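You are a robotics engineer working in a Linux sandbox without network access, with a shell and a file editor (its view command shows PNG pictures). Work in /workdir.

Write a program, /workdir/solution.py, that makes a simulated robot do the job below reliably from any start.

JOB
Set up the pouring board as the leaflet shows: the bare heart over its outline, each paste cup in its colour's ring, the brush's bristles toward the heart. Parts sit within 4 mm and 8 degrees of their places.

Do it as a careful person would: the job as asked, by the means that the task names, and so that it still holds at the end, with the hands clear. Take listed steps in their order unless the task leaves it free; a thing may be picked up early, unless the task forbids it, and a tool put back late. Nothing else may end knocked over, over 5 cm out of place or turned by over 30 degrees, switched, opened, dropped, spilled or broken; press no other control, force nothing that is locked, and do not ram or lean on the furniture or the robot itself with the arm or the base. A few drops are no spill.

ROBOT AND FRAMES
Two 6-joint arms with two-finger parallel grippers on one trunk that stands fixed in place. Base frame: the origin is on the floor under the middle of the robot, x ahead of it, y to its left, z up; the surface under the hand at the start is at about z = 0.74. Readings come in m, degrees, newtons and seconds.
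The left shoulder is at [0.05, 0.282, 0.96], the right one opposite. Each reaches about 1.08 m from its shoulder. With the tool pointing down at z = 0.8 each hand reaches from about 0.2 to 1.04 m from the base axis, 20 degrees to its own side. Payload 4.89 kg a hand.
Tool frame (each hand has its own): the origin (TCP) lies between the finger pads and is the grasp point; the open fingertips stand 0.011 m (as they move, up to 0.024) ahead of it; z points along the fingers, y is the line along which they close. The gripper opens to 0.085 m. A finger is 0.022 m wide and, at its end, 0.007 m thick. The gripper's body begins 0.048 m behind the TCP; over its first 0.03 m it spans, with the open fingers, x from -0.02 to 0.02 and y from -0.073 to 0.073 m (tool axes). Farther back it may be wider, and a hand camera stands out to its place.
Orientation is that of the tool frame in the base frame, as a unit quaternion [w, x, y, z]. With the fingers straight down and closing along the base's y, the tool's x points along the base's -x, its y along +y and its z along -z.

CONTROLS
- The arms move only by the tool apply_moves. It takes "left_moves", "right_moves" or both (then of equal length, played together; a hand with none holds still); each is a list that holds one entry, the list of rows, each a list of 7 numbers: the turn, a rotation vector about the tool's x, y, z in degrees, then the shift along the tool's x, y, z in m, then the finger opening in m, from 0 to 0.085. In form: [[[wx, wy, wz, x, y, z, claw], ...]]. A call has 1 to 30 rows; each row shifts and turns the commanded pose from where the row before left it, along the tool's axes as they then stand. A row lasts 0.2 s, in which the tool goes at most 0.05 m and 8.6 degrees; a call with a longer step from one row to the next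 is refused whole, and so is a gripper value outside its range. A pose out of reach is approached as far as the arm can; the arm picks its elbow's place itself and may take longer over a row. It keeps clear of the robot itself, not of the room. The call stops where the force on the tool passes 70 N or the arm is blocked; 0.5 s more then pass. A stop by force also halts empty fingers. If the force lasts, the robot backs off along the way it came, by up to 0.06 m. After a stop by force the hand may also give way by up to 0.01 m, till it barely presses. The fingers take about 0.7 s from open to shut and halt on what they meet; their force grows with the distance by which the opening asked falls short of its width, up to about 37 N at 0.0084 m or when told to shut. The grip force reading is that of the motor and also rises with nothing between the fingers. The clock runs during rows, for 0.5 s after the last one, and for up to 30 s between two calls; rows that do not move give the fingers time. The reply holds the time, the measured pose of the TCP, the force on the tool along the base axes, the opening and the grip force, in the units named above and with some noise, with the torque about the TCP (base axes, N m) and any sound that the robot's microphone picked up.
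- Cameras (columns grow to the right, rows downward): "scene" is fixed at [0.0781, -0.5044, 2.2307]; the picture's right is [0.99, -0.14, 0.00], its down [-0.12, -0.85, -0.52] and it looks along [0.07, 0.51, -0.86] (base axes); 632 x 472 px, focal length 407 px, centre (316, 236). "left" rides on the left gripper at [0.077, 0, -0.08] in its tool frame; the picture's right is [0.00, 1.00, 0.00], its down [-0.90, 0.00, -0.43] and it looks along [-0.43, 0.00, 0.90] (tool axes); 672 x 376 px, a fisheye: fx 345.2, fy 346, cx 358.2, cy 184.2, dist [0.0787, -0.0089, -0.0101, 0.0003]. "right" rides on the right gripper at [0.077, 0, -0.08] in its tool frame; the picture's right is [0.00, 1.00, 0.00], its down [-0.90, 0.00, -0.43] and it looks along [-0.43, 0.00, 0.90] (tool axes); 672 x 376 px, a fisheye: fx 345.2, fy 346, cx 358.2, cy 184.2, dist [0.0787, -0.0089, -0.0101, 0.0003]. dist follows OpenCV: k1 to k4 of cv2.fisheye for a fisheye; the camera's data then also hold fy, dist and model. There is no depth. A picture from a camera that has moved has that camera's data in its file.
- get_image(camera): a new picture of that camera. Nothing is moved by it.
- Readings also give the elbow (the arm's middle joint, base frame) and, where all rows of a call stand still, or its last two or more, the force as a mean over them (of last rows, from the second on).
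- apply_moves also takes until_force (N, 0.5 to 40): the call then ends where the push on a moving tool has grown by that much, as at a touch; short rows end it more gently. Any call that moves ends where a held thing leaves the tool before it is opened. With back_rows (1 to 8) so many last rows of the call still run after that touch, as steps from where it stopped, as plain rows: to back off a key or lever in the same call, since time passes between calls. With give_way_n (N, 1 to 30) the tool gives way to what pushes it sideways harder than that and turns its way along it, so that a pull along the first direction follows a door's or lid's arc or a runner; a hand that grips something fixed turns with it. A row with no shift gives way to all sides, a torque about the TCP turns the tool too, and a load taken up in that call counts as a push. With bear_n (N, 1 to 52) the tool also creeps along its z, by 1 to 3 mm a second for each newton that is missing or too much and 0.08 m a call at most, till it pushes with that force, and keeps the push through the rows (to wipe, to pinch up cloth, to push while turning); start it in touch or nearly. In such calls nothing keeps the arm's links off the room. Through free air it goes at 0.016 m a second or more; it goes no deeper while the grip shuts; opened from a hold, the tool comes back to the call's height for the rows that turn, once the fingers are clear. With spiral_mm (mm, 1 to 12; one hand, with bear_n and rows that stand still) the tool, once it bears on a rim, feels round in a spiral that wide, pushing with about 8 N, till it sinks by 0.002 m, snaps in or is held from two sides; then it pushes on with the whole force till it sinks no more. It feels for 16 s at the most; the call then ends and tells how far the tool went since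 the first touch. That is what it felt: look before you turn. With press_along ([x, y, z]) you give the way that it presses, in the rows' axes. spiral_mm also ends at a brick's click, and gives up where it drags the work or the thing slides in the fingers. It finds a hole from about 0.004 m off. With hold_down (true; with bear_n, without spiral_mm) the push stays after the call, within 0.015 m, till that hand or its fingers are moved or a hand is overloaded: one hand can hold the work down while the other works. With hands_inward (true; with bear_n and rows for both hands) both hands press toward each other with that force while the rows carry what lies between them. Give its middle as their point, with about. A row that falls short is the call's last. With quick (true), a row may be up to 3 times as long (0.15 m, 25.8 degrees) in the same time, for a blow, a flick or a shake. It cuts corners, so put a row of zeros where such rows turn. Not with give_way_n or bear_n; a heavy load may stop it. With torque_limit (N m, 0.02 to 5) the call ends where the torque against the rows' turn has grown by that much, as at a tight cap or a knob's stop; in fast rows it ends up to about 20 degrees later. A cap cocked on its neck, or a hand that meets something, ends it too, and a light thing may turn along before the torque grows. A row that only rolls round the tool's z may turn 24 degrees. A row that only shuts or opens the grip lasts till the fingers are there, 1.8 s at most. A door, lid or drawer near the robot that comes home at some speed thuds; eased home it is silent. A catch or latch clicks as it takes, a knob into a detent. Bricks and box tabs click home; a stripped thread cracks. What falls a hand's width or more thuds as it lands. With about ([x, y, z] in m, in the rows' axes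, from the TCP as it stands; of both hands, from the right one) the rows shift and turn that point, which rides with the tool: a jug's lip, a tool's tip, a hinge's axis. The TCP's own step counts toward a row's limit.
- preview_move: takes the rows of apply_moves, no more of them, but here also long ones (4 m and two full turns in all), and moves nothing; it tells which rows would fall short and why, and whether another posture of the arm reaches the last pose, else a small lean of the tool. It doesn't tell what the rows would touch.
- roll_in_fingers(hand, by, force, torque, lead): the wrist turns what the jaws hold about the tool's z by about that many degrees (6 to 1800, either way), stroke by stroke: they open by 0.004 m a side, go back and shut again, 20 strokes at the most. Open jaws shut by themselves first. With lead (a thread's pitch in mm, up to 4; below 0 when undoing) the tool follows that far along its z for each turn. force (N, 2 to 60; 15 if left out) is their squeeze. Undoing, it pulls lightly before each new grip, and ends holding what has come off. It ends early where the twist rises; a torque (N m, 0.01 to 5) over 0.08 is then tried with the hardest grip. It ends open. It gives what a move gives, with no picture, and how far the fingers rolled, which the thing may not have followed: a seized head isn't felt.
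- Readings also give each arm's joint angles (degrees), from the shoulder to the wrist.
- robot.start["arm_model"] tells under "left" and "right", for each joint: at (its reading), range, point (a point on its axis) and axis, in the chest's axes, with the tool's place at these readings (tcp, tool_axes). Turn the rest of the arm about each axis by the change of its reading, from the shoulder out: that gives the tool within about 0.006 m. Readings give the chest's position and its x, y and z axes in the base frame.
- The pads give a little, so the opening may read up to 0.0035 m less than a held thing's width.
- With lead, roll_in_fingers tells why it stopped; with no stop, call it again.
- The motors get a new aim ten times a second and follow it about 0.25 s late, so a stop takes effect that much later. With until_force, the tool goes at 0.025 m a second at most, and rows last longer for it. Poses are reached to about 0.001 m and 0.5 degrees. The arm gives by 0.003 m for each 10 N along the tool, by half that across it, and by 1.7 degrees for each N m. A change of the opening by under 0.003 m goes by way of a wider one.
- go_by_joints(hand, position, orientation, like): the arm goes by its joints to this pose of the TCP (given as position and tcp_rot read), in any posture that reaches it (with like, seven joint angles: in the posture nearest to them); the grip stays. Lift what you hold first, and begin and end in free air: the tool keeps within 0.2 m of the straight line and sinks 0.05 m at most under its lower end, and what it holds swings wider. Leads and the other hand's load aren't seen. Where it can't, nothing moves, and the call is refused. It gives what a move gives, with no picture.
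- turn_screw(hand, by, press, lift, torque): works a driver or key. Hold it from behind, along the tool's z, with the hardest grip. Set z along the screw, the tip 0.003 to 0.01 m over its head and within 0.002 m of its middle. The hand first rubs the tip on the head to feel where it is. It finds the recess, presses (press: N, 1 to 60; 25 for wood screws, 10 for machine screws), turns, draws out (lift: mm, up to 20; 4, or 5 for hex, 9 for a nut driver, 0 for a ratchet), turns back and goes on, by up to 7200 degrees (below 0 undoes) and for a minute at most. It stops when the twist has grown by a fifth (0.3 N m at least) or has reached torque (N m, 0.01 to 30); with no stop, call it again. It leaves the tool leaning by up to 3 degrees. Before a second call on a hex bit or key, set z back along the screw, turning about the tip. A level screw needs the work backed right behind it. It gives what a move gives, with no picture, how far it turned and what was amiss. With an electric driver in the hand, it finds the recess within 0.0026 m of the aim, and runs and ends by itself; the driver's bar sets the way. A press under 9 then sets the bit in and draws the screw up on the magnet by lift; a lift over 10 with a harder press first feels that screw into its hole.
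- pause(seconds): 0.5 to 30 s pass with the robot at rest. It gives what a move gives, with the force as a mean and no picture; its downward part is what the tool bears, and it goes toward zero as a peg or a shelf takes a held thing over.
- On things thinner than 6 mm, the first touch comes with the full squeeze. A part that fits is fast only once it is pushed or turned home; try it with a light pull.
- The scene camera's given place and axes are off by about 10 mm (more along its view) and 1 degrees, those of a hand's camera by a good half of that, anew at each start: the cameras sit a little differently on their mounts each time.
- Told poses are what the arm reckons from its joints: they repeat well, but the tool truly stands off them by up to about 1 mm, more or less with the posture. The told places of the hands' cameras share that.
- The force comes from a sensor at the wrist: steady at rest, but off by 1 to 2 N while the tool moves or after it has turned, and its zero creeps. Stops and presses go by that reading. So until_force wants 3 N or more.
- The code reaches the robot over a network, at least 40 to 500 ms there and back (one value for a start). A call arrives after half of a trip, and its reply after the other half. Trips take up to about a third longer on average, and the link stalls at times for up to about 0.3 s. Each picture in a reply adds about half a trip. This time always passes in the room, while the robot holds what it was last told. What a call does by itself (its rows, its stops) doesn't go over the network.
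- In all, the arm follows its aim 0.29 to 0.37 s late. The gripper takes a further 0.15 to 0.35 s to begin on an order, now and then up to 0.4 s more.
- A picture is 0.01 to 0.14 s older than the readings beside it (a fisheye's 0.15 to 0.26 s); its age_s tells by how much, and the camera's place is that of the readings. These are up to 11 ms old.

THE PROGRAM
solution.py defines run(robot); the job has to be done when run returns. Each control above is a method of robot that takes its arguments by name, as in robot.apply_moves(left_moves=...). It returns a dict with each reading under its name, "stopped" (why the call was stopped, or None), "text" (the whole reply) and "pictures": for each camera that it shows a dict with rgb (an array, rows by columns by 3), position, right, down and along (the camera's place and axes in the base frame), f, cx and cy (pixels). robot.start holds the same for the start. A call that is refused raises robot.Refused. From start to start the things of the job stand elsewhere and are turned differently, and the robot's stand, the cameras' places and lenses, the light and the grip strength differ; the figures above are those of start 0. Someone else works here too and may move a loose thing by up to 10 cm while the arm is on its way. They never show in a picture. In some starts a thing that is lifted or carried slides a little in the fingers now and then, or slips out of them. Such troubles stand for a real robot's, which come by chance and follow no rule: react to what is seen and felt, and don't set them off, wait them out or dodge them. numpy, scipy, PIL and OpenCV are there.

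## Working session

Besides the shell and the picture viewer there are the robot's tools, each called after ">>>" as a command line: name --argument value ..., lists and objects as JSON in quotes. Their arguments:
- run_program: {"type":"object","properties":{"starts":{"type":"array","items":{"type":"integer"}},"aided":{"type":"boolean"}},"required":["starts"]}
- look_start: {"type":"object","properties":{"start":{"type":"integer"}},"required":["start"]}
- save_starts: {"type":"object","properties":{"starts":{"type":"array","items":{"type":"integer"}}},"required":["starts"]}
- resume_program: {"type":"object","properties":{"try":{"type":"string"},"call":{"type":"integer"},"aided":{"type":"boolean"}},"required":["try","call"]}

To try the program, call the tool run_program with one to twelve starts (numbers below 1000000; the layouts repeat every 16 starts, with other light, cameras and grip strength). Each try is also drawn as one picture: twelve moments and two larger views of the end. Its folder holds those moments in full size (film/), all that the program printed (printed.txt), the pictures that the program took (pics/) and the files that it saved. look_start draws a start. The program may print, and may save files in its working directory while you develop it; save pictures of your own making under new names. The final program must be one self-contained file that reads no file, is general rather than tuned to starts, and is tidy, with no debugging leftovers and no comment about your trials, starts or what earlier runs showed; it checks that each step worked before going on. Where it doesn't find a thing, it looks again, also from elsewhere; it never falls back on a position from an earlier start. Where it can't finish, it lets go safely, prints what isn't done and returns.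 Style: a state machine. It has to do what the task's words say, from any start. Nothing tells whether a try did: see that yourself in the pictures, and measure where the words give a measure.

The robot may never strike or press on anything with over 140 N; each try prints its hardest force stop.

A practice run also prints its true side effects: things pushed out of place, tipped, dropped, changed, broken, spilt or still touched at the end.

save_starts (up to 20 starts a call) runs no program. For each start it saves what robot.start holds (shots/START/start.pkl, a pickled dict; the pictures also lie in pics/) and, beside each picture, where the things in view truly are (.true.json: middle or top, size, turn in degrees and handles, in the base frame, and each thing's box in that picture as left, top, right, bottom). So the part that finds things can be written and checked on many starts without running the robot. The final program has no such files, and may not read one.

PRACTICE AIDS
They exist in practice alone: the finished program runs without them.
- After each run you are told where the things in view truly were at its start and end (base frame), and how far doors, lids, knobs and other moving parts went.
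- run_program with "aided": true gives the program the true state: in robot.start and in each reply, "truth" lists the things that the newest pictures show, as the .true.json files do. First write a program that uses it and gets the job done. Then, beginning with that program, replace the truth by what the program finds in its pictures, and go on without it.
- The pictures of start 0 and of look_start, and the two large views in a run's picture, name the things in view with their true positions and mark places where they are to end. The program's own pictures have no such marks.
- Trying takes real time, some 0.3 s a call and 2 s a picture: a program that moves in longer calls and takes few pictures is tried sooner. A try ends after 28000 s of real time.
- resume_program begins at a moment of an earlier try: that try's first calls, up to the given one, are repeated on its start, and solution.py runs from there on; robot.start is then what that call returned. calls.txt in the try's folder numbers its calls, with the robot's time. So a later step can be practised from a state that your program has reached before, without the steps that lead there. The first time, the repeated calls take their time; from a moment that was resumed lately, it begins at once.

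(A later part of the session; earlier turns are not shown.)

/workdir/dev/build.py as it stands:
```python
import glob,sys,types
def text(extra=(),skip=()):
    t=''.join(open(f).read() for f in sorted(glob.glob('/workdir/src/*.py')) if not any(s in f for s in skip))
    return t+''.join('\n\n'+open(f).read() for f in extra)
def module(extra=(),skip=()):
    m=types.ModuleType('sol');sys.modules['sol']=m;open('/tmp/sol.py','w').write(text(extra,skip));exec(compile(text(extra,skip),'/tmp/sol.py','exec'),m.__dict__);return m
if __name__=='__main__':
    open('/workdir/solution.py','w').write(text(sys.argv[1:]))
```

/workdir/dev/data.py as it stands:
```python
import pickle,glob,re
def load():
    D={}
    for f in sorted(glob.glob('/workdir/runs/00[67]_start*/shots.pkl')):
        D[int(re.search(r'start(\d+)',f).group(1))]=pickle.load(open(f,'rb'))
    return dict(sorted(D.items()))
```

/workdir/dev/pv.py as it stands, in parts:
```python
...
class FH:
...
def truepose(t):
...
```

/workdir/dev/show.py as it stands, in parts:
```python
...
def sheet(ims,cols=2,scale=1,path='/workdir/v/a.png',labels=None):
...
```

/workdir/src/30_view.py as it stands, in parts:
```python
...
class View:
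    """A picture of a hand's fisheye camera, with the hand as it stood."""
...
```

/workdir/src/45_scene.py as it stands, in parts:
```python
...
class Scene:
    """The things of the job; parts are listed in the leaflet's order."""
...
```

>>> run_program --starts '[32,33,34,35,36,37]' --aided true

```text
start 32: the program ran to its end; ended at 522 s after 277 calls; force stops 0; side effects: none; picture: runs/012_start32/film.png
truly, at the start (base frame, m): pouring board middle [0.618, 0.189, 0.761], turned 170.0 degrees; small riser cup middle [0.731, -0.075, 0.76], turned 154.0 degrees; small riser cup middle [0.674, -0.172, 0.76], turned -7.0 degrees; small riser cup middle [0.435, -0.028, 0.76], turned 86.0 degrees; small riser cup middle [0.865, -0.105, 0.76], turned -49.0 degrees; bare plywood heart middle [0.77, 0.491, 0.775], turned -90.0 degrees; red paste cup middle [0.845, -0.227, 0.768], turned 6.0 degrees; gold paste cup middle [0.465, -0.223, 0.768], turned -94.0 degrees; silver paste cup middle [0.601, -0.165, 0.768], turned 91.0 degrees; alcohol dropper middle [0.774, -0.221, 0.789], turned 43.0 degrees; dabbing brush middle [0.573, 0.488, 0.768], turned -69.0 degrees; upright stir stick middle [0.632, 0.421, 0.809], turned -69.0 degrees; purple heart paperweight middle [0.623, -0.405, 0.748], turned -80.0 degrees; pendant box middle [0.745, -0.405, 0.748], turned -97.0 degrees; pink mailer left inner wall middle [0.645, -0.499, 0.741], turned to -0.0 degrees (shut 90.0, open 0.0); brush holder middle [0.592, 0.474, 0.76], turned -69.0 degrees
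truly, at the end (base frame, m): pouring board middle [0.618, 0.189, 0.761], turned 170.0 degrees; small riser cup middle [0.729, 0.132, 0.774], turned 162.0 degrees; small riser cup middle [0.665, 0.21, 0.774], turned 15.0 degrees; small riser cup middle [0.641, 0.148, 0.774], turned 90.0 degrees; small riser cup middle [0.728, 0.202, 0.774], turned -30.0 degrees; bare plywood heart middle [0.693, 0.19, 0.797], turned 170.0 degrees; red paste cup middle [0.845, -0.227, 0.768], turned 6.0 degrees; gold paste cup middle [0.465, -0.223, 0.768], turned -94.0 degrees; silver paste cup middle [0.682, -0.193, 0.768], turned 84.0 degrees; alcohol dropper middle [0.774, -0.221, 0.789], turned 43.0 degrees; dabbing brush middle [0.573, 0.488, 0.768], turned -69.0 degrees; upright stir stick middle [0.632, 0.421, 0.809], turned -69.0 degrees; pink mailer left front ear middle [0.566, -0.573, 0.741], turned to -0.0 degrees (shut 90.0, open 0.0); brush holder middle [0.592, 0.474, 0.76], turned -69.0 degrees; pink mailer front wall middle [0.565, -0.68, 0.741], turned to 0.0 degrees (shut 90.0, open 0.0); pink mailer left wall top middle [0.645, -0.53, 0.741], turned to -0.0 degrees (shut 90.0, open 0.0)
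truly, parts that move: pink mailer left inner wall turns from 90 (shut) to 0 (open) degrees: -0 at the start, -0 to -0 on the way, -0 at the end; pink mailer left front ear turns from 90 (shut) to 0 (open) degrees: -0 at the start, -0 to -0 on the way, -0 at the end; pink mailer front wall turns from 90 (shut) to 0 (open) degrees: 0 at the start, 0 to 0 on the way, 0 at the end; pink mailer left wall top turns from 90 (shut) to 0 (open) degrees: -0 at the start, -0 to -0 on the way, -0 at the end
APPROACH: the silver paste cup is not where it was
APPROACH: the silver paste cup is not where it was
APPROACH: the silver paste cup is not where it was
APPROACH: the silver paste cup is not where it was
APPROACH: the silver paste cup is not where it was
APPROACH: the silver paste cup is not where it was
APPROACH: the silver paste cup is not where it was
No way is left to move the silver paste cup.
Not done: silver paste cup, gold paste cup, red paste cup, dropper, brush, stir stick

start 33: the program ran to its end; ended at 889 s after 400 calls; force stops 0; side effects: none; picture: runs/012_start33/film.png
truly, at the start (base frame, m): pouring board middle [0.775, 0.11, 0.761], turned -90.0 degrees; small riser cup middle [0.558, 0.041, 0.76], turned -86.0 degrees; small riser cup middle [0.619, -0.219, 0.76], turned -65.0 degrees; small riser cup middle [0.862, -0.254, 0.76], turned -49.0 degrees; small riser cup middle [0.668, -0.107, 0.76], turned -81.0 degrees; bare plywood heart middle [0.814, 0.426, 0.775], turned -88.0 degrees; red paste cup middle [0.538, -0.189, 0.768], turned -180.0 degrees; gold paste cup middle [0.732, -0.273, 0.768], turned 87.0 degrees; silver paste cup middle [0.802, -0.159, 0.768], turned 78.0 degrees; alcohol dropper middle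 [1.013, -0.27, 0.789], turned 156.0 degrees; dabbing brush middle [0.537, 0.3, 0.768], turned -56.0 degrees; upright stir stick middle [0.61, 0.247, 0.809], turned -56.0 degrees; brush holder middle [0.559, 0.29, 0.76], turned -56.0 degrees; purple heart paperweight middle [0.673, -0.455, 0.748], turned -80.0 degrees; pendant box middle [0.795, -0.455, 0.748], turned -97.0 degrees; pink mailer left inner wall middle [0.695, -0.549, 0.741], turned to -0.0 degrees (shut 90.0, open 0.0)
truly, at the end (base frame, m): pouring board middle [0.775, 0.11, 0.761], turned -90.0 degrees; small riser cup middle [0.745, 0.155, 0.774], turned -64.0 degrees; small riser cup middle [0.746, 0.215, 0.774], turned -35.0 degrees; small riser cup middle [0.813, 0.141, 0.774], turned -49.0 degrees; bare plywood heart middle [0.761, 0.185, 0.797], turned -90.0 degrees; red paste cup middle [0.85, 0.049, 0.782], turned -162.0 degrees; gold paste cup middle [0.85, -0.021, 0.782], turned 103.0 degrees; silver paste cup middle [0.779, 0.048, 0.782], turned 92.0 degrees; alcohol dropper middle [0.778, -0.023, 0.803], turned -175.0 degrees; dabbing brush middle [0.677, 0.039, 0.77], turned -90.0 degrees; upright stir stick middle [0.72, -0.02, 0.811], turned -90.0 degrees; pink mailer left front ear middle [0.616, -0.623, 0.741], turned to -0.0 degrees (shut 90.0, open 0.0); purple heart paperweight middle [0.673, -0.455, 0.748], turned -80.0 degrees; brush holder middle [0.559, 0.29, 0.76], turned -56.0 degrees; pink mailer left inner wall middle [0.695, -0.549, 0.741], turned to -0.0 degrees (shut 90.0, open 0.0); pink mailer left wall top middle [0.695, -0.58, 0.741], turned to -0.0 degrees (shut 90.0, open 0.0)
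truly, parts that move: pink mailer left inner wall turns from 90 (shut) to 0 (open) degrees: -0 at the start, -0 to -0 on the way, -0 at the end; pink mailer left front ear turns from 90 (shut) to 0 (open) degrees: -0 at the start, -0 to -0 on the way, -0 at the end; pink mailer left outer wall turns from 90 (shut) to 0 (open) degrees: -0 at the start, -0 to -0 on the way, -0 at the end; pink mailer left wall top turns from 90 (shut) to 0 (open) degrees: -0 at the start, -0 to -0 on the way, -0 at the end
APPROACH: the red paste cup is not where it was
CARRY: the left arm fell short (stopped in row 14 (left hand): the held thing left the tool; the commanded pose is now the measured one)
The pouring board is set up.

start 34: the program ran to its end; ended at 851 s after 381 calls; force stops 0; side effects: none; picture: runs/012_start34/film.png
truly, at the start (base frame, m): pouring board middle [0.719, 0.215, 0.761], turned -88.0 degrees; small riser cup middle [0.553, 0.234, 0.76], turned 100.0 degrees; small riser cup middle [0.543, 0.142, 0.76], turned 24.0 degrees; small riser cup middle [0.676, -0.031, 0.76], turned 175.0 degrees; small riser cup middle [0.616, -0.164, 0.76], turned -24.0 degrees; bare plywood heart middle [0.796, 0.527, 0.775], turned -109.0 degrees; red paste cup middle [0.463, -0.165, 0.768], turned 127.0 degrees; gold paste cup middle [0.539, -0.048, 0.768], turned 15.0 degrees; silver paste cup middle [0.957, -0.149, 0.768], turned -123.0 degrees; alcohol dropper middle [0.788, -0.104, 0.789], turned 177.0 degrees; dabbing brush middle [0.508, 0.46, 0.768], turned -95.0 degrees; upright stir stick middle [0.532, 0.374, 0.809], turned -95.0 degrees; purple heart paperweight middle [0.623, -0.355, 0.748], turned -80.0 degrees; brush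 holder middle [0.519, 0.439, 0.76], turned -95.0 degrees; pendant box middle [0.745, -0.355, 0.748], turned -97.0 degrees; pink mailer left inner wall middle [0.645, -0.449, 0.741], turned to -0.0 degrees (shut 90.0, open 0.0)
truly, at the end (base frame, m): pouring board middle [0.719, 0.215, 0.761], turned -88.0 degrees; small riser cup middle [0.689, 0.257, 0.774], turned 105.0 degrees; small riser cup middle [0.686, 0.32, 0.774], turned 42.0 degrees; small riser cup middle [0.755, 0.247, 0.774], turned -166.0 degrees; small riser cup middle [0.753, 0.336, 0.774], turned 24.0 degrees; bare plywood heart middle [0.699, 0.287, 0.797], turned -88.0 degrees; red paste cup middle [0.463, -0.165, 0.768], turned 127.0 degrees; gold paste cup middle [0.539, -0.048, 0.768], turned 15.0 degrees; silver paste cup middle [0.957, -0.149, 0.768], turned -123.0 degrees; alcohol dropper middle [0.788, -0.104, 0.789], turned 177.0 degrees; dabbing brush middle [0.508, 0.46, 0.768], turned -95.0 degrees; upright stir stick middle [0.532, 0.374, 0.809], turned -95.0 degrees; brush holder middle [0.519, 0.439, 0.76], turned -95.0 degrees; pink mailer left front ear middle [0.566, -0.523, 0.741], turned to -0.0 degrees (shut 90.0, open 0.0); pink mailer front wall middle [0.565, -0.63, 0.741], turned to 0.0 degrees (shut 90.0, open 0.0); pink mailer left outer wall middle [0.645, -0.512, 0.741], turned to -0.0 degrees (shut 90.0, open 0.0)
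truly, parts that move: pink mailer left inner wall turns from 90 (shut) to 0 (open) degrees: -0 at the start, -0 to -0 on the way, -0 at the end; pink mailer left front ear turns from 90 (shut) to 0 (open) degrees: -0 at the start, -0 to -0 on the way, -0 at the end; pink mailer front wall turns from 90 (shut) to 0 (open) degrees: 0 at the start, 0 to 0 on the way, 0 at the end; pink mailer left outer wall turns from 90 (shut) to 0 (open) degrees: -0 at the start, -0 to -0 on the way, -0 at the end; pink mailer left wall top turns from 90 (shut) to 0 (open) degrees: -0 at the start, -0 to -0 on the way, -0 at the end
No way is left to move the heart.
Not done: heart, silver paste cup, gold paste cup, red paste cup, dropper, brush, stir stick

start 35: the program ran to its end; ended at 305 s after 122 calls; force stops 0; side effects: none; picture: runs/012_start35/film.png
truly, at the start (base frame, m): pouring board middle [0.46, 0.214, 0.761], turned 164.0 degrees; small riser cup middle [0.512, -0.172, 0.76], turned 77.0 degrees; small riser cup middle [0.5, -0.017, 0.76], turned -79.0 degrees; small riser cup middle [0.903, -0.066, 0.76], turned 113.0 degrees; small riser cup middle [0.791, -0.059, 0.76], turned -142.0 degrees; bare plywood heart middle [0.664, 0.535, 0.775], turned -87.0 degrees; red paste cup middle [0.652, -0.016, 0.768], turned -108.0 degrees; gold paste cup middle [0.599, -0.119, 0.768], turned -167.0 degrees; silver paste cup middle [0.759, -0.148, 0.768], turned -69.0 degrees; alcohol dropper middle [0.683, -0.178, 0.789], turned -167.0 degrees; dabbing brush middle [0.506, 0.509, 0.768], turned -98.0 degrees; upright stir stick middle [0.525, 0.421, 0.809], turned -98.0 degrees; purple heart paperweight middle [0.523, -0.355, 0.748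], turned -80.0 degrees; pendant box middle [0.645, -0.355, 0.748], turned -97.0 degrees; brush holder middle [0.516, 0.487, 0.76], turned -98.0 degrees; pouring leaflet middle [0.882, 0.217, 0.873], turned -93.0 degrees
truly, at the end (base frame, m): pouring board middle [0.46, 0.214, 0.761], turned 164.0 degrees; small riser cup middle [0.512, -0.172, 0.76], turned 77.0 degrees; small riser cup middle [0.5, -0.017, 0.76], turned -79.0 degrees; small riser cup middle [0.903, -0.066, 0.76], turned 113.0 degrees; small riser cup middle [0.791, -0.059, 0.76], turned -142.0 degrees; bare plywood heart middle [0.664, 0.535, 0.775], turned -87.0 degrees; red paste cup middle [0.652, -0.016, 0.768], turned -108.0 degrees; gold paste cup middle [0.599, -0.119, 0.768], turned -167.0 degrees; silver paste cup middle [0.759, -0.148, 0.768], turned -69.0 degrees; alcohol dropper middle [0.683, -0.178, 0.789], turned -167.0 degrees; dabbing brush middle [0.506, 0.509, 0.768], turned -98.0 degrees; upright stir stick middle [0.525, 0.421, 0.809], turned -98.0 degrees; pink mailer left front ear middle [0.466, -0.523, 0.741], turned to -0.0 degrees (shut 90.0, open 0.0); brush holder middle [0.516, 0.487, 0.76], turned -98.0 degrees; pink mailer front wall middle [0.465, -0.63, 0.741], turned to 0.0 degrees (shut 90.0, open 0.0); pink mailer left outer wall middle [0.545, -0.513, 0.741], turned to -0.0 degrees (shut 90.0, open 0.0)
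truly, parts that move: pink mailer left front ear turns from 90 (shut) to 0 (open) degrees: -0 at the start, -0 to -0 on the way, -0 at the end; pink mailer front wall turns from 90 (shut) to 0 (open) degrees: 0 at the start, 0 to 0 on the way, 0 at the end; pink mailer left outer wall turns from 90 (shut) to 0 (open) degrees: -0 at the start, -0 to -0 on the way, -0 at the end; pink mailer left wall top turns from 90 (shut) to 0 (open) degrees: -0 at the start, -0 to -0 on the way, -0 at the end; pink mailer left inner wall turns from 90 (shut) to 0 (open) degrees: -0 at the start, -0 to -0 on the way, -0 at the end
Not found: riser cup 4
Not done: riser cup 1, riser cup 2, riser cup 3, riser cup 4, heart, silver paste cup, gold paste cup, red paste cup, dropper, brush, stir stick

start 36: the program ran to its end; ended at 750 s after 361 calls; force stops 0; side effects: none; picture: runs/012_start36/film.png
truly, at the start (base frame, m): pouring board middle [0.797, 0.061, 0.761], turned -87.0 degrees; small riser cup middle [0.623, -0.316, 0.76], turned 54.0 degrees; small riser cup middle [0.505, -0.125, 0.76], turned 128.0 degrees; small riser cup middle [1.059, -0.3, 0.76], turned -29.0 degrees; small riser cup middle [0.838, -0.242, 0.76], turned -105.0 degrees; bare plywood heart middle [0.823, 0.366, 0.775], turned -81.0 degrees; red paste cup middle [0.708, -0.2, 0.768], turned 176.0 degrees; gold paste cup middle [0.582, -0.034, 0.768], turned 143.0 degrees; silver paste cup middle [0.603, 0.154, 0.768], turned -67.0 degrees; alcohol dropper middle [0.705, -0.274, 0.789], turned 86.0 degrees; dabbing brush middle [0.535, 0.343, 0.768], turned -65.0 degrees; upright stir stick middle [0.6, 0.28, 0.809], turned -65.0 degrees; purple heart paperweight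 middle [0.673, -0.505, 0.748], turned -80.0 degrees; pendant box middle [0.795, -0.505, 0.748], turned -97.0 degrees; pink mailer left inner wall middle [0.695, -0.599, 0.741], turned to -0.0 degrees (shut 90.0, open 0.0); pink mailer left wall top middle [0.695, -0.63, 0.741], turned to -0.0 degrees (shut 90.0, open 0.0)
truly, at the end (base frame, m): pouring board middle [0.797, 0.061, 0.761], turned -87.0 degrees; small riser cup middle [0.761, 0.164, 0.774], turned 134.0 degrees; small riser cup middle [0.763, 0.103, 0.774], turned 148.0 degrees; small riser cup middle [0.832, 0.093, 0.774], turned -87.0 degrees; bare plywood heart middle [0.778, 0.137, 0.797], turned -87.0 degrees; red paste cup middle [0.876, 0.003, 0.782], turned -166.0 degrees; gold paste cup middle [0.879, -0.066, 0.782], turned 132.0 degrees; silver paste cup middle [0.804, 0.0, 0.782], turned -78.0 degrees; alcohol dropper middle [0.807, -0.071, 0.803], turned 104.0 degrees; dabbing brush middle [0.704, -0.014, 0.77], turned -86.0 degrees; upright stir stick middle [0.75, -0.077, 0.811], turned -87.0 degrees; brush holder middle [0.555, 0.33, 0.76], turned -64.0 degrees; pink mailer left front ear middle [0.616, -0.673, 0.741], turned to -0.0 degrees (shut 90.0, open 0.0); purple heart paperweight middle [0.673, -0.505, 0.748], turned -80.0 degrees; pink mailer left inner wall middle [0.695, -0.599, 0.741], turned to -0.0 degrees (shut 90.0, open 0.0); puzzle piece middle [0.675, 0.665, 0.752], turned -71.0 degrees
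truly, parts that move: pink mailer left inner wall turns from 90 (shut) to 0 (open) degrees: -0 at the start, -0 to -0 on the way, -0 at the end; pink mailer left wall top turns from 90 (shut) to 0 (open) degrees: -0 at the start, -0 to -0 on the way, -0 at the end; pink mailer left front ear turns from 90 (shut) to 0 (open) degrees: -0 at the start, -0 to -0 on the way, -0 at the end; pink mailer left outer wall turns from 90 (shut) to 0 (open) degrees: -0 at the start, -0 to -0 on the way, -0 at the end
APPROACH: the gold paste cup is not where it was
The pouring board is set up.

start 37: the program ran to its end; ended at 1011 s after 446 calls; force stops 0; side effects: none; picture: runs/012_start37/film.png
truly, at the start (base frame, m): pouring board middle [0.641, 0.212, 0.761], turned -93.0 degrees; small riser cup middle [0.452, 0.303, 0.76], turned 11.0 degrees; small riser cup middle [0.378, -0.05, 0.76], turned -131.0 degrees; small riser cup middle [0.886, -0.069, 0.76], turned 27.0 degrees; small riser cup middle [0.772, -0.192, 0.76], turned -154.0 degrees; bare plywood heart middle [0.664, 0.503, 0.775], turned -87.0 degrees; red paste cup middle [0.753, -0.071, 0.768], turned 45.0 degrees; gold paste cup middle [0.512, -0.106, 0.768], turned -120.0 degrees; silver paste cup middle [0.41, 0.097, 0.768], turned -50.0 degrees; alcohol dropper middle [0.906, -0.15, 0.789], turned -28.0 degrees; dabbing brush middle [0.513, 0.518, 0.768], turned -88.0 degrees; upright stir stick middle [0.547, 0.435, 0.809], turned -88.0 degrees; purple heart paperweight middle [0.523, -0.355, 0.748], turned -80.0 degrees; pouring leaflet middle [0.886, 0.224, 0.873], turned -92.0 degrees; pendant box middle [0.645, -0.355, 0.748], turned -97.0 degrees; pink mailer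 left inner wall middle [0.545, -0.449, 0.741], turned to -0.0 degrees (shut 90.0, open 0.0)
truly, at the end (base frame, m): pouring board middle [0.642, 0.211, 0.761], turned -93.0 degrees; small riser cup middle [0.613, 0.258, 0.774], turned 1.0 degrees; small riser cup middle [0.617, 0.317, 0.774], turned -88.0 degrees; bare plywood heart middle [0.631, 0.287, 0.797], turned -93.0 degrees; red paste cup middle [0.713, 0.146, 0.782], turned 57.0 degrees; gold paste cup middle [0.71, 0.076, 0.782], turned -93.0 degrees; silver paste cup middle [0.642, 0.149, 0.782], turned -38.0 degrees; alcohol dropper middle [0.639, 0.078, 0.803], turned 0.0 degrees; dabbing brush middle [0.54, 0.144, 0.77], turned -93.0 degrees; upright stir stick middle [0.579, 0.07, 0.81], turned -93.0 degrees; pink mailer left front ear middle [0.466, -0.523, 0.741], turned to -0.0 degrees (shut 90.0, open 0.0); brush holder middle [0.527, 0.498, 0.76], turned -89.0 degrees; pink mailer front wall middle [0.465, -0.63, 0.741], turned to 0.0 degrees (shut 90.0, open 0.0); pink mailer left outer wall middle [0.545, -0.513, 0.741], turned to -0.0 degrees (shut 90.0, open 0.0); pink mailer left wall top middle [0.545, -0.48, 0.741], turned to -0.0 degrees (shut 90.0, open 0.0); pink mailer left inner wall middle [0.545, -0.449, 0.741], turned to -0.0 degrees (shut 90.0, open 0.0)
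truly, parts that move: pink mailer left inner wall turns from 90 (shut) to 0 (open) degrees: -0 at the start, -0 to -0 on the way, -0 at the end; pink mailer left front ear turns from 90 (shut) to 0 (open) degrees: -0 at the start, -0 to -0 on the way, -0 at the end; pink mailer front wall turns from 90 (shut) to 0 (open) degrees: 0 at the start, 0 to 0 on the way, 0 at the end; pink mailer left outer wall turns from 90 (shut) to 0 (open) degrees: -0 at the start, -0 to -0 on the way, -0 at the end; pink mailer left wall top turns from 90 (shut) to 0 (open) degrees: -0 at the start, -0 to -0 on the way, -0 at the end; pink mailer left lid wing turns from 90 (shut) to 0 (open) degrees: 0 at the start, 0 to 0 on the way, 0 at the end
APPROACH: the riser cup 2 is not where it was
APPROACH: the riser cup 1 is not where it was
APPROACH: the riser cup 1 is not where it was
APPROACH: the riser cup 1 is not where it was
APPROACH: the riser cup 1 is not where it was
APPROACH: the riser cup 1 is not where it was
APPROACH: the riser cup 4 is not where it was
APPROACH: the riser cup 4 is not where it was
The pouring board is set up.
```

```bash
cd /workdir; grep -n -A14 "silver" runs/012_start32/log.txt | cut -c1-220 | head -50; echo ----; head -12 runs/012_start34/log.txt | cut -c1-200; tail -3 runs/012_start34/log.txt; echo ---; cat runs/012_start35/log.txt | cut -c1-200; echo ---; head -60 runs/012_start37/log.txt | cut -c1-200
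```

```text
36:plan c175 v43 t342 cpu2 silver paste cup right lean 0,0 cost 0.3  from [ 0.601 -0.167  0.74 ]
37:!! approach c184 v45 Trouble('the silver paste cup is not where it was') 0.49/1.00/3.3mm/0.0 0.03/1.00/10.8mm/0.0 err [-81.5  26.2   0.5] tilt 0.0/0
38-recover c185 v45 t364 cpu0 
39-search c190 v47 t373 cpu0 2 views
40:plan c190 v47 t373 cpu1 silver paste cup right lean 0,0 cost 0.2  from [ 0.681 -0.196  0.754]
41:!! approach c199 v50 Trouble('the silver paste cup is not where it was') 0.75/1.00/3.8mm/0.0 0.64/1.00/2.0mm/0.0 0.44/1.00/4.1mm/0.0 err [ 2.2 -4.8 14.5] tilt 0.0/0
42-recover c200 v50 t389 cpu0 
43-search c205 v52 t398 cpu0 2 views
44:plan c205 v52 t398 cpu1 silver paste cup right lean 0,0 cost 0.2  from [ 0.682 -0.197  0.754]
45:!! approach c213 v55 Trouble('the silver paste cup is not where it was') 0.75/1.00/2.7mm/0.0 0.63/1.00/3.4mm/0.0 0.45/1.00/4.2mm/0.0 err [ 2.7 -4.5 14.5] tilt 0.0/0
46-recover c214 v55 t412 cpu0 
47-search c219 v57 t421 cpu0 2 views
48:plan c219 v57 t421 cpu1 silver paste cup right lean 0,0 cost 0.2  from [ 0.682 -0.197  0.754]
49:!! approach c227 v60 Trouble('the silver paste cup is not where it was') 0.75/1.00/2.5mm/0.0 0.66/1.00/2.0mm/0.0 0.45/0.98/4.2mm/0.0 err [ 2.4 -4.9 14.5] tilt 0.0/0
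50-recover c228 v60 t435 cpu0 
51-search c233 v62 t444 cpu0 2 views
52:plan c233 v62 t444 cpu1 silver paste cup right lean 0,0 cost 0.2  from [ 0.682 -0.197  0.754]
53:!! approach c241 v65 Trouble('the silver paste cup is not where it was') 0.78/1.00/2.6mm/0.0 0.67/1.00/3.1mm/0.0 0.43/0.98/4.9mm/0.0 err [ 2.7 -4.1 14.5] tilt 0.0/0
54-recover c242 v65 t458 cpu0 
55-search c247 v67 t468 cpu0 2 views
56:plan c247 v67 t468 cpu1 silver paste cup right lean 0,0 cost 0.2  from [ 0.682 -0.197  0.754]
57:!! approach c255 v70 Trouble('the silver paste cup is not where it was') 0.76/1.00/2.4mm/0.0 0.69/1.00/3.1mm/0.0 0.44/0.98/4.3mm/0.0 err [ 2.6 -4.4 14.5] tilt 0.0/0
58-recover c256 v70 t482 cpu0 
59-search c261 v72 t491 cpu1 2 views
60:plan c261 v72 t491 cpu2 silver paste cup right lean 0,0 cost 0.2  from [ 0.682 -0.197  0.754]
61:!! approach c269 v75 Trouble('the silver paste cup is not where it was') 0.74/1.00/3.3mm/0.0 0.70/1.00/2.2mm/0.0 0.43/0.98/4.1mm/0.0 err [ 2.6 -5.  14.5] tilt 0.0/0
62-recover c270 v75 t506 cpu0 
63-search c275 v77 t515 cpu1 2 views
64-plan c275 v77 t515 cpu0 
65-  finish c277 v77 t522 cpu0 
----
  survey c14 v6 t25 cpu8 
  calibrate c42 v16 t93 cpu3 16 views [array([ -5.36 ,  -2.361, -14.248,  -2.812,   5.784,  -2.705]), array([ -0.284,  -6.05 ,   2.752, -14.148,  -5.618,  -7.7  ])]
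search c42 v16 t93 cpu11 16 views
plan c42 v16 t93 cpu1 riser cup 1 left lean 0,0 cost 0.1  from [0.553 0.234 0.74 ]
  approach c51 v19 t122 cpu0 err [-0.1 -0.2  0. ] tilt 0.0/0 0.81/1.00/0.4mm/0.0 0.83/1.00/0.3mm/0.0 0.86/1.00/0.7mm/0.0
  grasp c53 v19 t126 cpu0 gap 0.0448
  aim c56 v20 t130 cpu0 err [ 1.9  1.3 -1.4] tilt 2.7/1 0.81/0.58/4.9mm/2.9 B[0.2 0.2]
  set_down c62 v20 t141 cpu0  feel True [0.5 0.1 2.1]
  check c63 v21 t141 cpu0 err [-1.  -0.3  0. ] tilt 0.0/0 seat True off 0.9 0.80/1.00/0.9mm/0.0 B[-0.1 -0.1]
plan c63 v21 t141 cpu1 riser cup 3 left lean 0,0 cost 0.1  from [0.543 0.142 0.74 ]
  approach c72 v24 t155 cpu0 err [ 0.1 -0.2  0. ] tilt 0.0/0 0.79/1.00/0.4mm/0.0 0.79/1.00/0.2mm/0.0 0.75/1.00/0.7mm/0.0
  grasp c74 v24 t160 cpu0 gap 0.0451
  check c379 v80 t845 cpu0 err [ 0.3 -0.9  0.5] tilt 0.0/0 yaw -0.1 seat False off 6.3 0.93/1.00/6.7mm/0.1 B[ 0.  -0.5] 0.99/1.00/0.4mm/0.0 B[ 0.1 -0.4]
plan c379 v80 t845 cpu0 
  finish c381 v80 t851 cpu0 
---
  survey c14 v6 t25 cpu5 
  calibrate c45 v16 t95 cpu3 16 views [array([-1.777, -1.715,  6.898,  0.344, -5.858, -3.594]), array([ 1.07 , -3.544,  8.197, -2.242,  4.657,  6.089])]
search c119 v34 t298 cpu28 34 views
  finish c122 v34 t305 cpu0 
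---
  survey c14 v6 t26 cpu9 
  calibrate c41 v16 t91 cpu3 16 views [array([-2.543, -0.595, -2.949,  4.857,  3.449, -0.957]), array([-2.074, -0.733,  2.606, -8.838,  1.913,  0.921])]
search c41 v16 t91 cpu11 16 views
plan c41 v16 t91 cpu1 riser cup 2 left lean 0,0 cost 0.3  from [0.452 0.302 0.74 ]
!! approach c48 v18 Trouble('the riser cup 2 is not where it was') 0.84/1.00/0.5mm/0.0 0.10/1.00/10.4mm/0.0 err [66.6 33.2  0. ] tilt 0.0/0
recover c49 v18 t118 cpu0 
search c54 v20 t129 cpu1 2 views
plan c54 v20 t129 cpu1 riser cup 2 right lean 0,0 cost 0.2  from [0.386 0.268 0.74 ]
  approach c65 v23 t154 cpu0 err [ 0.3 -2.2  0. ] tilt 0.0/0 0.85/1.00/0.9mm/0.0 0.83/1.00/0.1mm/0.0 0.84/1.00/0.7mm/0.0
  grasp c67 v23 t159 cpu0 gap 0.0453
  aim c70 v24 t163 cpu0 err [ 0.7 -2.9  0.2] tilt 0.4/1 0.82/0.61/2.1mm/0.5 B[-0.4 -0.2]
  set_down c76 v24 t173 cpu0  feel True [-0.1  0.3  0.2]
  check c77 v25 t173 cpu0 err [ 0.2 -2.4  0. ] tilt 0.0/0 seat True off 0.8 0.88/1.00/0.8mm/0.0 B[-0.3 -0.3]
plan c77 v25 t173 cpu1 riser cup 3 right lean 15,15 cost 0.5  from [ 0.885 -0.07   0.74 ]
  approach c86 v28 t190 cpu0 err [-0.3 -1.9  0. ] tilt 0.0/0 0.80/1.00/0.6mm/0.0 0.82/1.00/0.6mm/0.0 0.83/1.00/1.3mm/0.0
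  grasp c88 v28 t194 cpu0 gap 0.046
  aim c92 v29 t202 cpu0 err [-1.3 -2.1 -0.1] tilt 7.4/1 0.77/0.62/2.2mm/7.4 B[-0.  -0.5]
  aim c94 v30 t203 cpu0 err [-2.  -3.   0.5] tilt 0.5/7 0.78/0.58/0.3mm/0.4 B[ 0.  -0.3]
  set_down c100 v30 t214 cpu0  feel True [0.3 0.  3.7]
  check c101 v31 t214 cpu0 err [-0.8 -2.6  0. ] tilt 0.0/0 seat True off 1.9 0.86/1.00/1.9mm/0.0 B[-0.2 -0.4]
plan c101 v31 t214 cpu2 riser cup 1 left lean 0,0 cost 0.2  from [ 0.378 -0.051  0.74 ]
!! approach c108 v32 Trouble('the riser cup 1 is not where it was') 0.21/1.00/10.7mm/0.0 err [ 0.3 -1.1  0. ] tilt 0.0/0
recover c109 v32 t238 cpu0 
search c117 v34 t258 cpu1 2 views
plan c117 v34 t258 cpu1 riser cup 1 left lean 0,0 cost 0.2  from [ 0.378 -0.052  0.74 ]
!! approach c122 v35 Trouble('the riser cup 1 is not where it was') 0.25/1.00/14.6mm/0.0 err [-0.1 -1.9  0. ] tilt 0.0/0
recover c123 v35 t279 cpu0 
search c130 v37 t297 cpu1 2 views
plan c130 v37 t297 cpu1 riser cup 1 left lean 0,0 cost 0.2  from [ 0.378 -0.052  0.74 ]
!! approach c136 v38 Trouble('the riser cup 1 is not where it was') 0.19/1.00/9.7mm/0.0 err [-0.2 -2.   0. ] tilt 0.0/0
recover c137 v38 t320 cpu0 
search c144 v40 t338 cpu1 2 views
plan c144 v40 t338 cpu1 riser cup 1 left lean 0,0 cost 0.2  from [ 0.378 -0.052  0.74 ]
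!! approach c149 v41 Trouble('the riser cup 1 is not where it was') 0.27/1.00/8.9mm/0.0 err [-0.1 -1.9  0. ] tilt 0.0/0
recover c150 v41 t359 cpu0 
search c157 v43 t377 cpu1 2 views
plan c157 v43 t377 cpu1 riser cup 1 left lean 0,0 cost 0.2  from [ 0.378 -0.052  0.74 ]
!! approach c163 v44 Trouble('the riser cup 1 is not where it was') 0.23/1.00/9.4mm/0.0 err [-0.  -2.1  0. ] tilt 0.0/0
recover c164 v44 t399 cpu0 
search c172 v46 t419 cpu1 2 views
plan c172 v46 t419 cpu1 riser cup 1 left lean 0,0 cost 0.2  from [ 0.378 -0.052  0.74 ]
  approach c181 v49 t443 cpu0 err [-0.1 -2.   0. ] tilt 0.0/0 0.48/1.00/1.5mm/0.0 0.78/1.00/1.2mm/0.0 0.86/1.00/1.0mm/0.0
  grasp c183 v49 t448 cpu0 gap 0.046
  aim c187 v50 t456 cpu0 err [0.2 0.1 0.3] tilt 0.3/2 0.73/0.56/2.9mm/0.8 B[0.4 0.6]
  set_down c193 v50 t467 cpu0  feel True [-0.3  0.4  1.2]
  check c194 v51 t467 cpu0 err [ 0.4 -0.6  0. ] tilt 0.0/0 seat True off 1.2 0.80/1.00/1.2mm/0.0 B[0.3 0.2]
plan c194 v51 t467 cpu1 riser cup 4 left lean 15,15 cost 0.7  from [ 0.772 -0.194  0.74 ]
!! approach c203 v54 Trouble('the riser cup 4 is not where it was') 0.84/1.00/0.5mm/0.0 0.69/1.00/0.2mm/0.0 0.22/1.00/7.2mm/0.0 err [ 0.6 -1.7  0. ] tilt 0.0/0
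recover c204 v54 t486 cpu0 
search c212 v56 t505 cpu1 2 views
plan c212 v56 t505 cpu1 riser cup 4 left lean 15,15 cost 0.7  from [ 0.772 -0.194  0.74 ]
!! approach c222 v59 Trouble('the riser cup 4 is not where it was') 0.86/1.00/1.0mm/0.0 0.69/1.00/0.5mm/0.0 0.24/1.00/8.3mm/0.0 err [ 0.6 -1.5  0. ] tilt 0.0/0
recover c223 v59 t532 cpu0 
search c230 v61 t551 cpu1 2 views
plan c230 v61 t551 cpu1 riser cup 4 left lean 15,15 cost 0.7  from [ 0.772 -0.194  0.74 ]
  approach c240 v64 t576 cpu0 err [ 0.4 -1.8  0. ] tilt 0.0/0 0.83/1.00/0.5mm/0.0 0.69/1.00/0.8mm/0.0 0.58/1.00/0.3mm/0.0
  grasp c242 v64 t580 cpu0 gap 0.046
  aim c246 v65 t589 cpu0 err [ 4.5 -1.6 -1.7] tilt 2.2/2 0.92/0.62/4.8mm/2.2 B[ 0.8 -0.3]
  set_down c252 v65 t599 cpu0  feel True [ 0.3 -0.1  2.5]
  check c253 v66 t599 cpu0 err [ 0.3 -0.3  0. ] tilt 0.0/0 seat True off 2.7 0.88/1.00/2.7mm/0.0 B[0.4 0.2]
```

```bash
cd /workdir && cat dev/pv.py dev/show.py dev/sets.py | cut -c1-260
```

```text
import build,time,sys,pickle
from data import load
from show import sheet
globals().update(build.module().__dict__)
np.set_printoptions(precision=3,suppress=True,linewidth=170)
class FH:
    def __init__(s,side): s.side=side;s.mount=np.zeros(6)
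def mkviews(views,mounts=None):
    hands={n:FH(n) for n in('left','right')};out=[]
    if mounts:
        for n in hands: hands[n].mount[:]=mounts[n]
    for o in views:
        h=hands[o['side']]
        if 'read' in o:
            r=o['read'];q=r[h.side+'_tcp_rot'];h.pose=shift(*r[h.side+'_position']);h.pose[:3,:3]=Rotation.from_quat([*q[1:],q[0]]).as_matrix();h.gap=r[h.side+'_finger_gap']
        else: h.pose,h.gap=o['pose'],o['gap']
        v=View(o['pic'],h);v.rgb=o['pic']['rgb'];v.tag=o['tag'];v.side=h.side;v.truth=o.get('truth');out.append(v)
    return hands,out
def overlay(v,items,scale=1,crop=None):
    im=cv2.resize(np.ascontiguousarray(v.rgb[:,:,::-1]),None,fx=scale,fy=scale,interpolation=cv2.INTER_CUBIC)
    for th,pose in items:
        e=edges_in(v,th,pose);u=(v.project(e[:,:3])+.5)*scale-.5
        for p,w in zip(u,e[:,10]): cv2.circle(im,(int(p[0]*16),int(p[1]*16)),14,(0,255,0) if w>0.4 else (255,0,255),-1,cv2.LINE_AA,4)
    if crop:
        c=np.clip(u.mean(0),crop//2,np.array(im.shape[1::-1])-crop//2).astype(int);im=im[c[1]-crop//2:c[1]+crop//2,c[0]-crop//2:c[0]+crop//2]
    return im[::-1,::-1]
def truepose(t):
    n=t['name'];c=np.array(t['centre']);y=t['yaw']*DEG
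    if 'leaflet' in n: return Leaflet('leaflet'),level(*c[:2],0.74,y)@shift(y=-0.098)
    if n=='pouring board': return Board('board'),level(*c[:2],BOARD_Z,y)
    z=t['foot_top_z'][0]
    for k,f,zz in (('riser',lambda:Riser('riser'),z),('paste',lambda:PasteCup(n.split()[0]),z),('dropper',lambda:Dropper('dropper'),z),('plywood',lambda:Heart('heart',[]),c[2]+0.0005),('dabbing',lambda:Brush('brush'),c[2]),('stir stick',lambda:Stick('stick'),z
        if k in n: return f(),level(*c[:2],zz,y)
    return None,None
import pickle,cv2,numpy as np,sys
def sheet(ims,cols=2,scale=1,path='/workdir/v/a.png',labels=None):
    out=[]
    for i,im in enumerate(ims):
        im=cv2.resize(np.ascontiguousarray(im),None,fx=scale,fy=scale,interpolation=cv2.INTER_CUBIC if scale>=1 else cv2.INTER_AREA)
        if im.ndim==2: im=cv2.cvtColor(im,cv2.COLOR_GRAY2BGR)
        if labels: cv2.putText(im,str(labels[i]),(4,16),0,0.55,(0,0,0),3);cv2.putText(im,str(labels[i]),(4,16),0,0.55,(0,255,255),1)
        out.append(im)
    h=max(i.shape[0] for i in out);w=max(i.shape[1] for i in out)
    out=[cv2.copyMakeBorder(i,0,h-i.shape[0],0,w-i.shape[1],0) for i in out]
    while len(out)%cols: out.append(np.zeros_like(out[0]))
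    cv2.imwrite(path,np.vstack([np.hstack(out[i:i+cols]) for i in range(0,len(out),cols)]))
if __name__=='__main__':
    o=pickle.load(open(sys.argv[1],'rb'));idx=eval(sys.argv[2]);
    sheet([o[i]['pic']['rgb'][::-1,::-1,::-1] for i in idx],int(sys.argv[3]),float(sys.argv[4]),sys.argv[5],[f"{i} {o[i]['tag']}" for i in idx])
from pv import *
import glob,os
def sets():
    D=load();CAL=pickle.load(open('cal.pkl','rb'));
    for s,d in D.items(): yield done(s,mkviews(d['views'],CAL[s][0])[1])
    for f in sorted(glob.glob('/workdir/runs/00[89]_start*/shots.pkl')):
        o=pickle.load(open(f,'rb'))
        if len(o)<30: continue
        if f not in CAL:
            hands,V=mkviews(o);t=[t for v in V for t in v.truth if t['name']=='pouring board'][0];b,b.pose=truepose(t)
            W=[v for v in V if v.tag in('survey','over riser','placed riser','hover riser') and track(v,b,b.pose,0.02,4*DEG).seen>0.35]
            for k in range(2): calibrate(W,b,[h.mount for h in hands.values()])
            CAL[f]=({n:h.mount for n,h in hands.items()},b.pose);pickle.dump(CAL,open('cal.pkl','wb'))
        yield done(f.split('/')[-2][9:],mkviews(o,CAL[f][0])[1])
def done(s,V):
    if 1:
        for v in V:
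            v.start=s;v.things=[]
            for t in v.truth:
                if 'size' not in t: continue
                th,P=truepose(t)
                if th: th.pose=P;th.t=t;v.things.append(th)
    return s,V
```

```bash
cd /workdir && cat > dev/rl.py <<'E'
from pv import *
import glob
def rundir(s): return sorted(glob.glob(f'/workdir/runs/*_start{s}'))[-1] if isinstance(s,int) else '/workdir/runs/'+s
def shots(s): return pickle.load(open(rundir(s)+'/shots.pkl','rb'))
def mk(o,mount=None):
    h=FH(o['side']);h.mount[:]=o['mount'] if mount is None else mount;h.pose,h.gap=o['pose'],o['gap']
    p=dict(o['pic']);p['rgb']=cv2.imdecode(p['rgb'],1);v=View(p,h);v.rgb=p['rgb'];v.tag=o['tag'];v.side=h.side;v.truth=o['truth'];v.o=o;v.things=[]
    for t in v.truth or []:
        if 'size' not in t: continue
        th,P=truepose(t)
        if th: th.pose=P;th.t=t;v.things.append(th)
    return v
def views(s,idx=None):
    O=shots(s);M={o['side']:o['mount'] for o in O}
    return [mk(O[i],M[O[i]['side']]) for i in (range(len(O)) if idx is None else idx)]
def scene_of(o):
    sc=Scene()
    for t in [sc.board,sc.leaflet,sc.holder,sc.rest]+sc.parts: t.pose=o['things'][t.name]
    return sc
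def plain(v): return v.rgb[::-1,::-1,::-1]
if __name__=='__main__':
    s=sys.argv[1];s=int(s) if s.isdigit() else s;idx=list(eval(sys.argv[2]));V=views(s,idx)
    sheet([plain(v) for v in V],int(sys.argv[3]),float(sys.argv[4]),labels=[f'{i} {v.tag} {v.side[0]}' for i,v in zip(idx,V)])
E
cd dev && python rl.py 37 "[31,32,34,46,53,58]" 2 1; sed -n 28,75p ../runs/012_start34/log.txt | cut -c1-200
```

```text
  check c131 v37 t255 cpu0 err [-0.1 -0.2  0. ] tilt 0.0/0 seat True off 1.1 0.78/1.00/1.1mm/0.0 B[ 0.1 -0.2]
plan c131 v37 t255 cpu2 heart left lean 48,60 cost 3.4  from [0.796 0.526 0.775]
  approach c140 v40 t275 cpu0 err [ 0.6 -1.5  0.5] tilt 0.0/0 yaw 0.2 0.92/0.70/1.3mm/0.1 0.83/0.70/0.4mm/0.4 0.81/0.60/0.6mm/0.0
  grasp c143 v40 t282 cpu0 gap 0.0067
  aim c152 v41 t305 cpu0 err [ 2.3  1.5 -4.2] tilt 21.8/22 yaw 0.0 1.00/0.90/12.9mm/4.2 B[0.5 1.1]
  aim c158 v42 t322 cpu0 err [ 2.1  1.7 -3.5] tilt 16.2/16 yaw 0.4 1.00/0.90/1.3mm/0.1 B[0.4 1.1]
  set_down c165 v42 t336 cpu0  feel False [ 0.2 -0.6 -0.5]
  check c173 v44 t355 cpu0 err [0.5 0.2 0.5] tilt 0.0/0 yaw 0.2 seat False off 5.3 0.92/1.00/6.3mm/0.2 B[-0.3 -0.5] 0.97/1.00/1.0mm/0.0 B[ 0.1 -0. ]
plan c173 v44 t355 cpu3 heart left lean 66,66 cost 2.6  from [0.701 0.286 0.797]
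  approach c183 v47 t379 cpu0 err [ 1.1 -0.6  0.5] tilt 0.0/0 yaw 0.2 0.87/0.71/1.0mm/0.0 0.79/0.70/0.5mm/0.5 0.90/0.58/0.4mm/1.1
  grasp c186 v47 t386 cpu0 gap 0.0067
  aim c192 v48 t403 cpu0 err [ 3.3  1.6 -3.4] tilt 15.9/16 yaw -0.2 0.99/0.89/9.6mm/0.3 B[0.9 0.9]
  set_down c199 v48 t417 cpu0  feel False [ 0.3 -0.2  0.3]
  check c207 v50 t436 cpu0 err [ 0.6 -0.7  0.5] tilt 0.0/0 yaw 0.1 seat False off 5.3 0.92/1.00/5.9mm/0.0 B[-0.1 -0.4] 0.97/1.00/0.6mm/0.1 B[ 0.  -0.1]
plan c207 v50 t436 cpu3 heart left lean 66,66 cost 2.6  from [0.701 0.286 0.797]
  approach c217 v53 t460 cpu0 err [ 1.2 -1.4  0.5] tilt 0.0/0 yaw 0.2 0.89/0.71/1.0mm/0.1 0.81/0.70/0.0mm/0.5 0.90/0.59/0.6mm/1.0
  grasp c220 v53 t467 cpu0 gap 0.0067
  aim c226 v54 t484 cpu0 err [ 3.4  2.1 -3.8] tilt 15.6/16 yaw 0.4 0.99/0.89/10.1mm/0.5 B[0.7 1.2]
  set_down c233 v54 t498 cpu0  feel False [-0.6 -0.4  0.2]
  check c241 v56 t517 cpu1 err [-0.2 -0.2  0.5] tilt 0.0/0 yaw 0.1 seat False off 6.2 0.94/1.00/6.5mm/0.1 B[ 0.  -0.7] 0.99/1.00/0.4mm/0.1 B[-0.1 -0.4]
plan c241 v56 t517 cpu4 heart left lean 66,66 cost 2.6  from [0.7   0.286 0.797]
  approach c251 v59 t542 cpu0 err [ 0.6 -1.   0.5] tilt 0.0/0 yaw 0.1 0.87/0.71/1.1mm/0.1 0.79/0.70/0.2mm/0.4 0.88/0.59/0.2mm/0.8
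  grasp c254 v59 t549 cpu0 gap 0.0067
  aim c261 v60 t568 cpu0 err [ 3.2  2.1 -3.2] tilt 16.0/16 yaw -0.0 0.99/0.89/10.2mm/0.2 B[1.  0.9]
  set_down c268 v60 t582 cpu0  feel False [ 0.3  0.1 -0.5]
  check c276 v62 t600 cpu0 err [ 0.2 -0.1  0.5] tilt 0.0/0 yaw 0.4 seat False off 6.7 0.91/1.00/6.9mm/0.3 B[-0.1 -0.3] 0.97/1.00/0.2mm/0.1 B[-0.3 -0.2]
plan c276 v62 t600 cpu3 heart left lean 66,66 cost 2.5  from [0.699 0.286 0.797]
  approach c286 v65 t624 cpu0 err [ 1.1 -0.6  0.5] tilt 0.0/0 yaw 0.5 0.90/0.71/1.0mm/0.1 0.79/0.70/0.6mm/0.4 0.88/0.57/0.7mm/1.0
  grasp c289 v65 t632 cpu0 gap 0.0067
  aim c296 v66 t650 cpu0 err [ 2.6  1.7 -3. ] tilt 15.9/16 yaw -0.2 0.99/0.89/9.5mm/0.0 B[0.8 1. ]
  set_down c303 v66 t664 cpu0  feel False [-0.1 -0.9  0.1]
  check c311 v68 t683 cpu0 err [-0.4 -0.2  0.5] tilt 0.0/0 yaw -0.2 seat False off 6.4 0.91/1.00/6.7mm/0.6 B[-0.1 -0.5] 0.96/1.00/0.4mm/0.2 B[-0.1 -0.2]
plan c311 v68 t683 cpu3 heart left lean 66,66 cost 2.5  from [0.7   0.286 0.797]
  approach c321 v71 t707 cpu0 err [ 0.3 -1.1  0.5] tilt 0.0/0 yaw -0.1 0.84/0.71/1.2mm/0.0 0.83/0.70/0.5mm/0.4 0.89/0.59/0.7mm/1.1
  grasp c324 v71 t714 cpu0 gap 0.0067
  aim c330 v72 t732 cpu0 err [ 3.   2.6 -3.8] tilt 15.9/16 yaw 0.1 0.99/0.89/9.8mm/0.1 B[0.8 1. ]
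  set_down c337 v72 t746 cpu0  feel False [-0.8 -0.6 -0.3]
  check c345 v74 t764 cpu0 err [ 0.2 -0.2  0.5] tilt 0.0/0 yaw 0.3 seat False off 5.9 0.92/1.00/6.8mm/0.3 B[-0.4 -0.6] 0.98/1.00/1.0mm/0.0 B[ 0.1 -0.2]
plan c345 v74 t764 cpu3 heart left lean 66,66 cost 2.6  from [0.7   0.286 0.797]
  approach c355 v77 t788 cpu0 err [ 0.6 -1.2  0.5] tilt 0.0/0 yaw 0.4 0.87/0.71/1.1mm/0.1 0.82/0.70/0.4mm/0.5 0.86/0.57/1.0mm/0.9
  grasp c358 v77 t795 cpu0 gap 0.0067
  aim c364 v78 t812 cpu0 err [ 3.   2.4 -3.2] tilt 15.6/16 yaw -0.2 0.99/0.89/9.4mm/0.1 B[0.7 1. ]
  set_down c371 v78 t827 cpu0  feel False [ 0.4 -0.4 -0. ]
  check c379 v80 t845 cpu0 err [ 0.3 -0.9  0.5] tilt 0.0/0 yaw -0.1 seat False off 6.3 0.93/1.00/6.7mm/0.1 B[ 0.  -0.5] 0.99/1.00/0.4mm/0.0 B[ 0.1 -0.4]
plan c379 v80 t845 cpu0 
  finish c381 v80 t851 cpu0 
```

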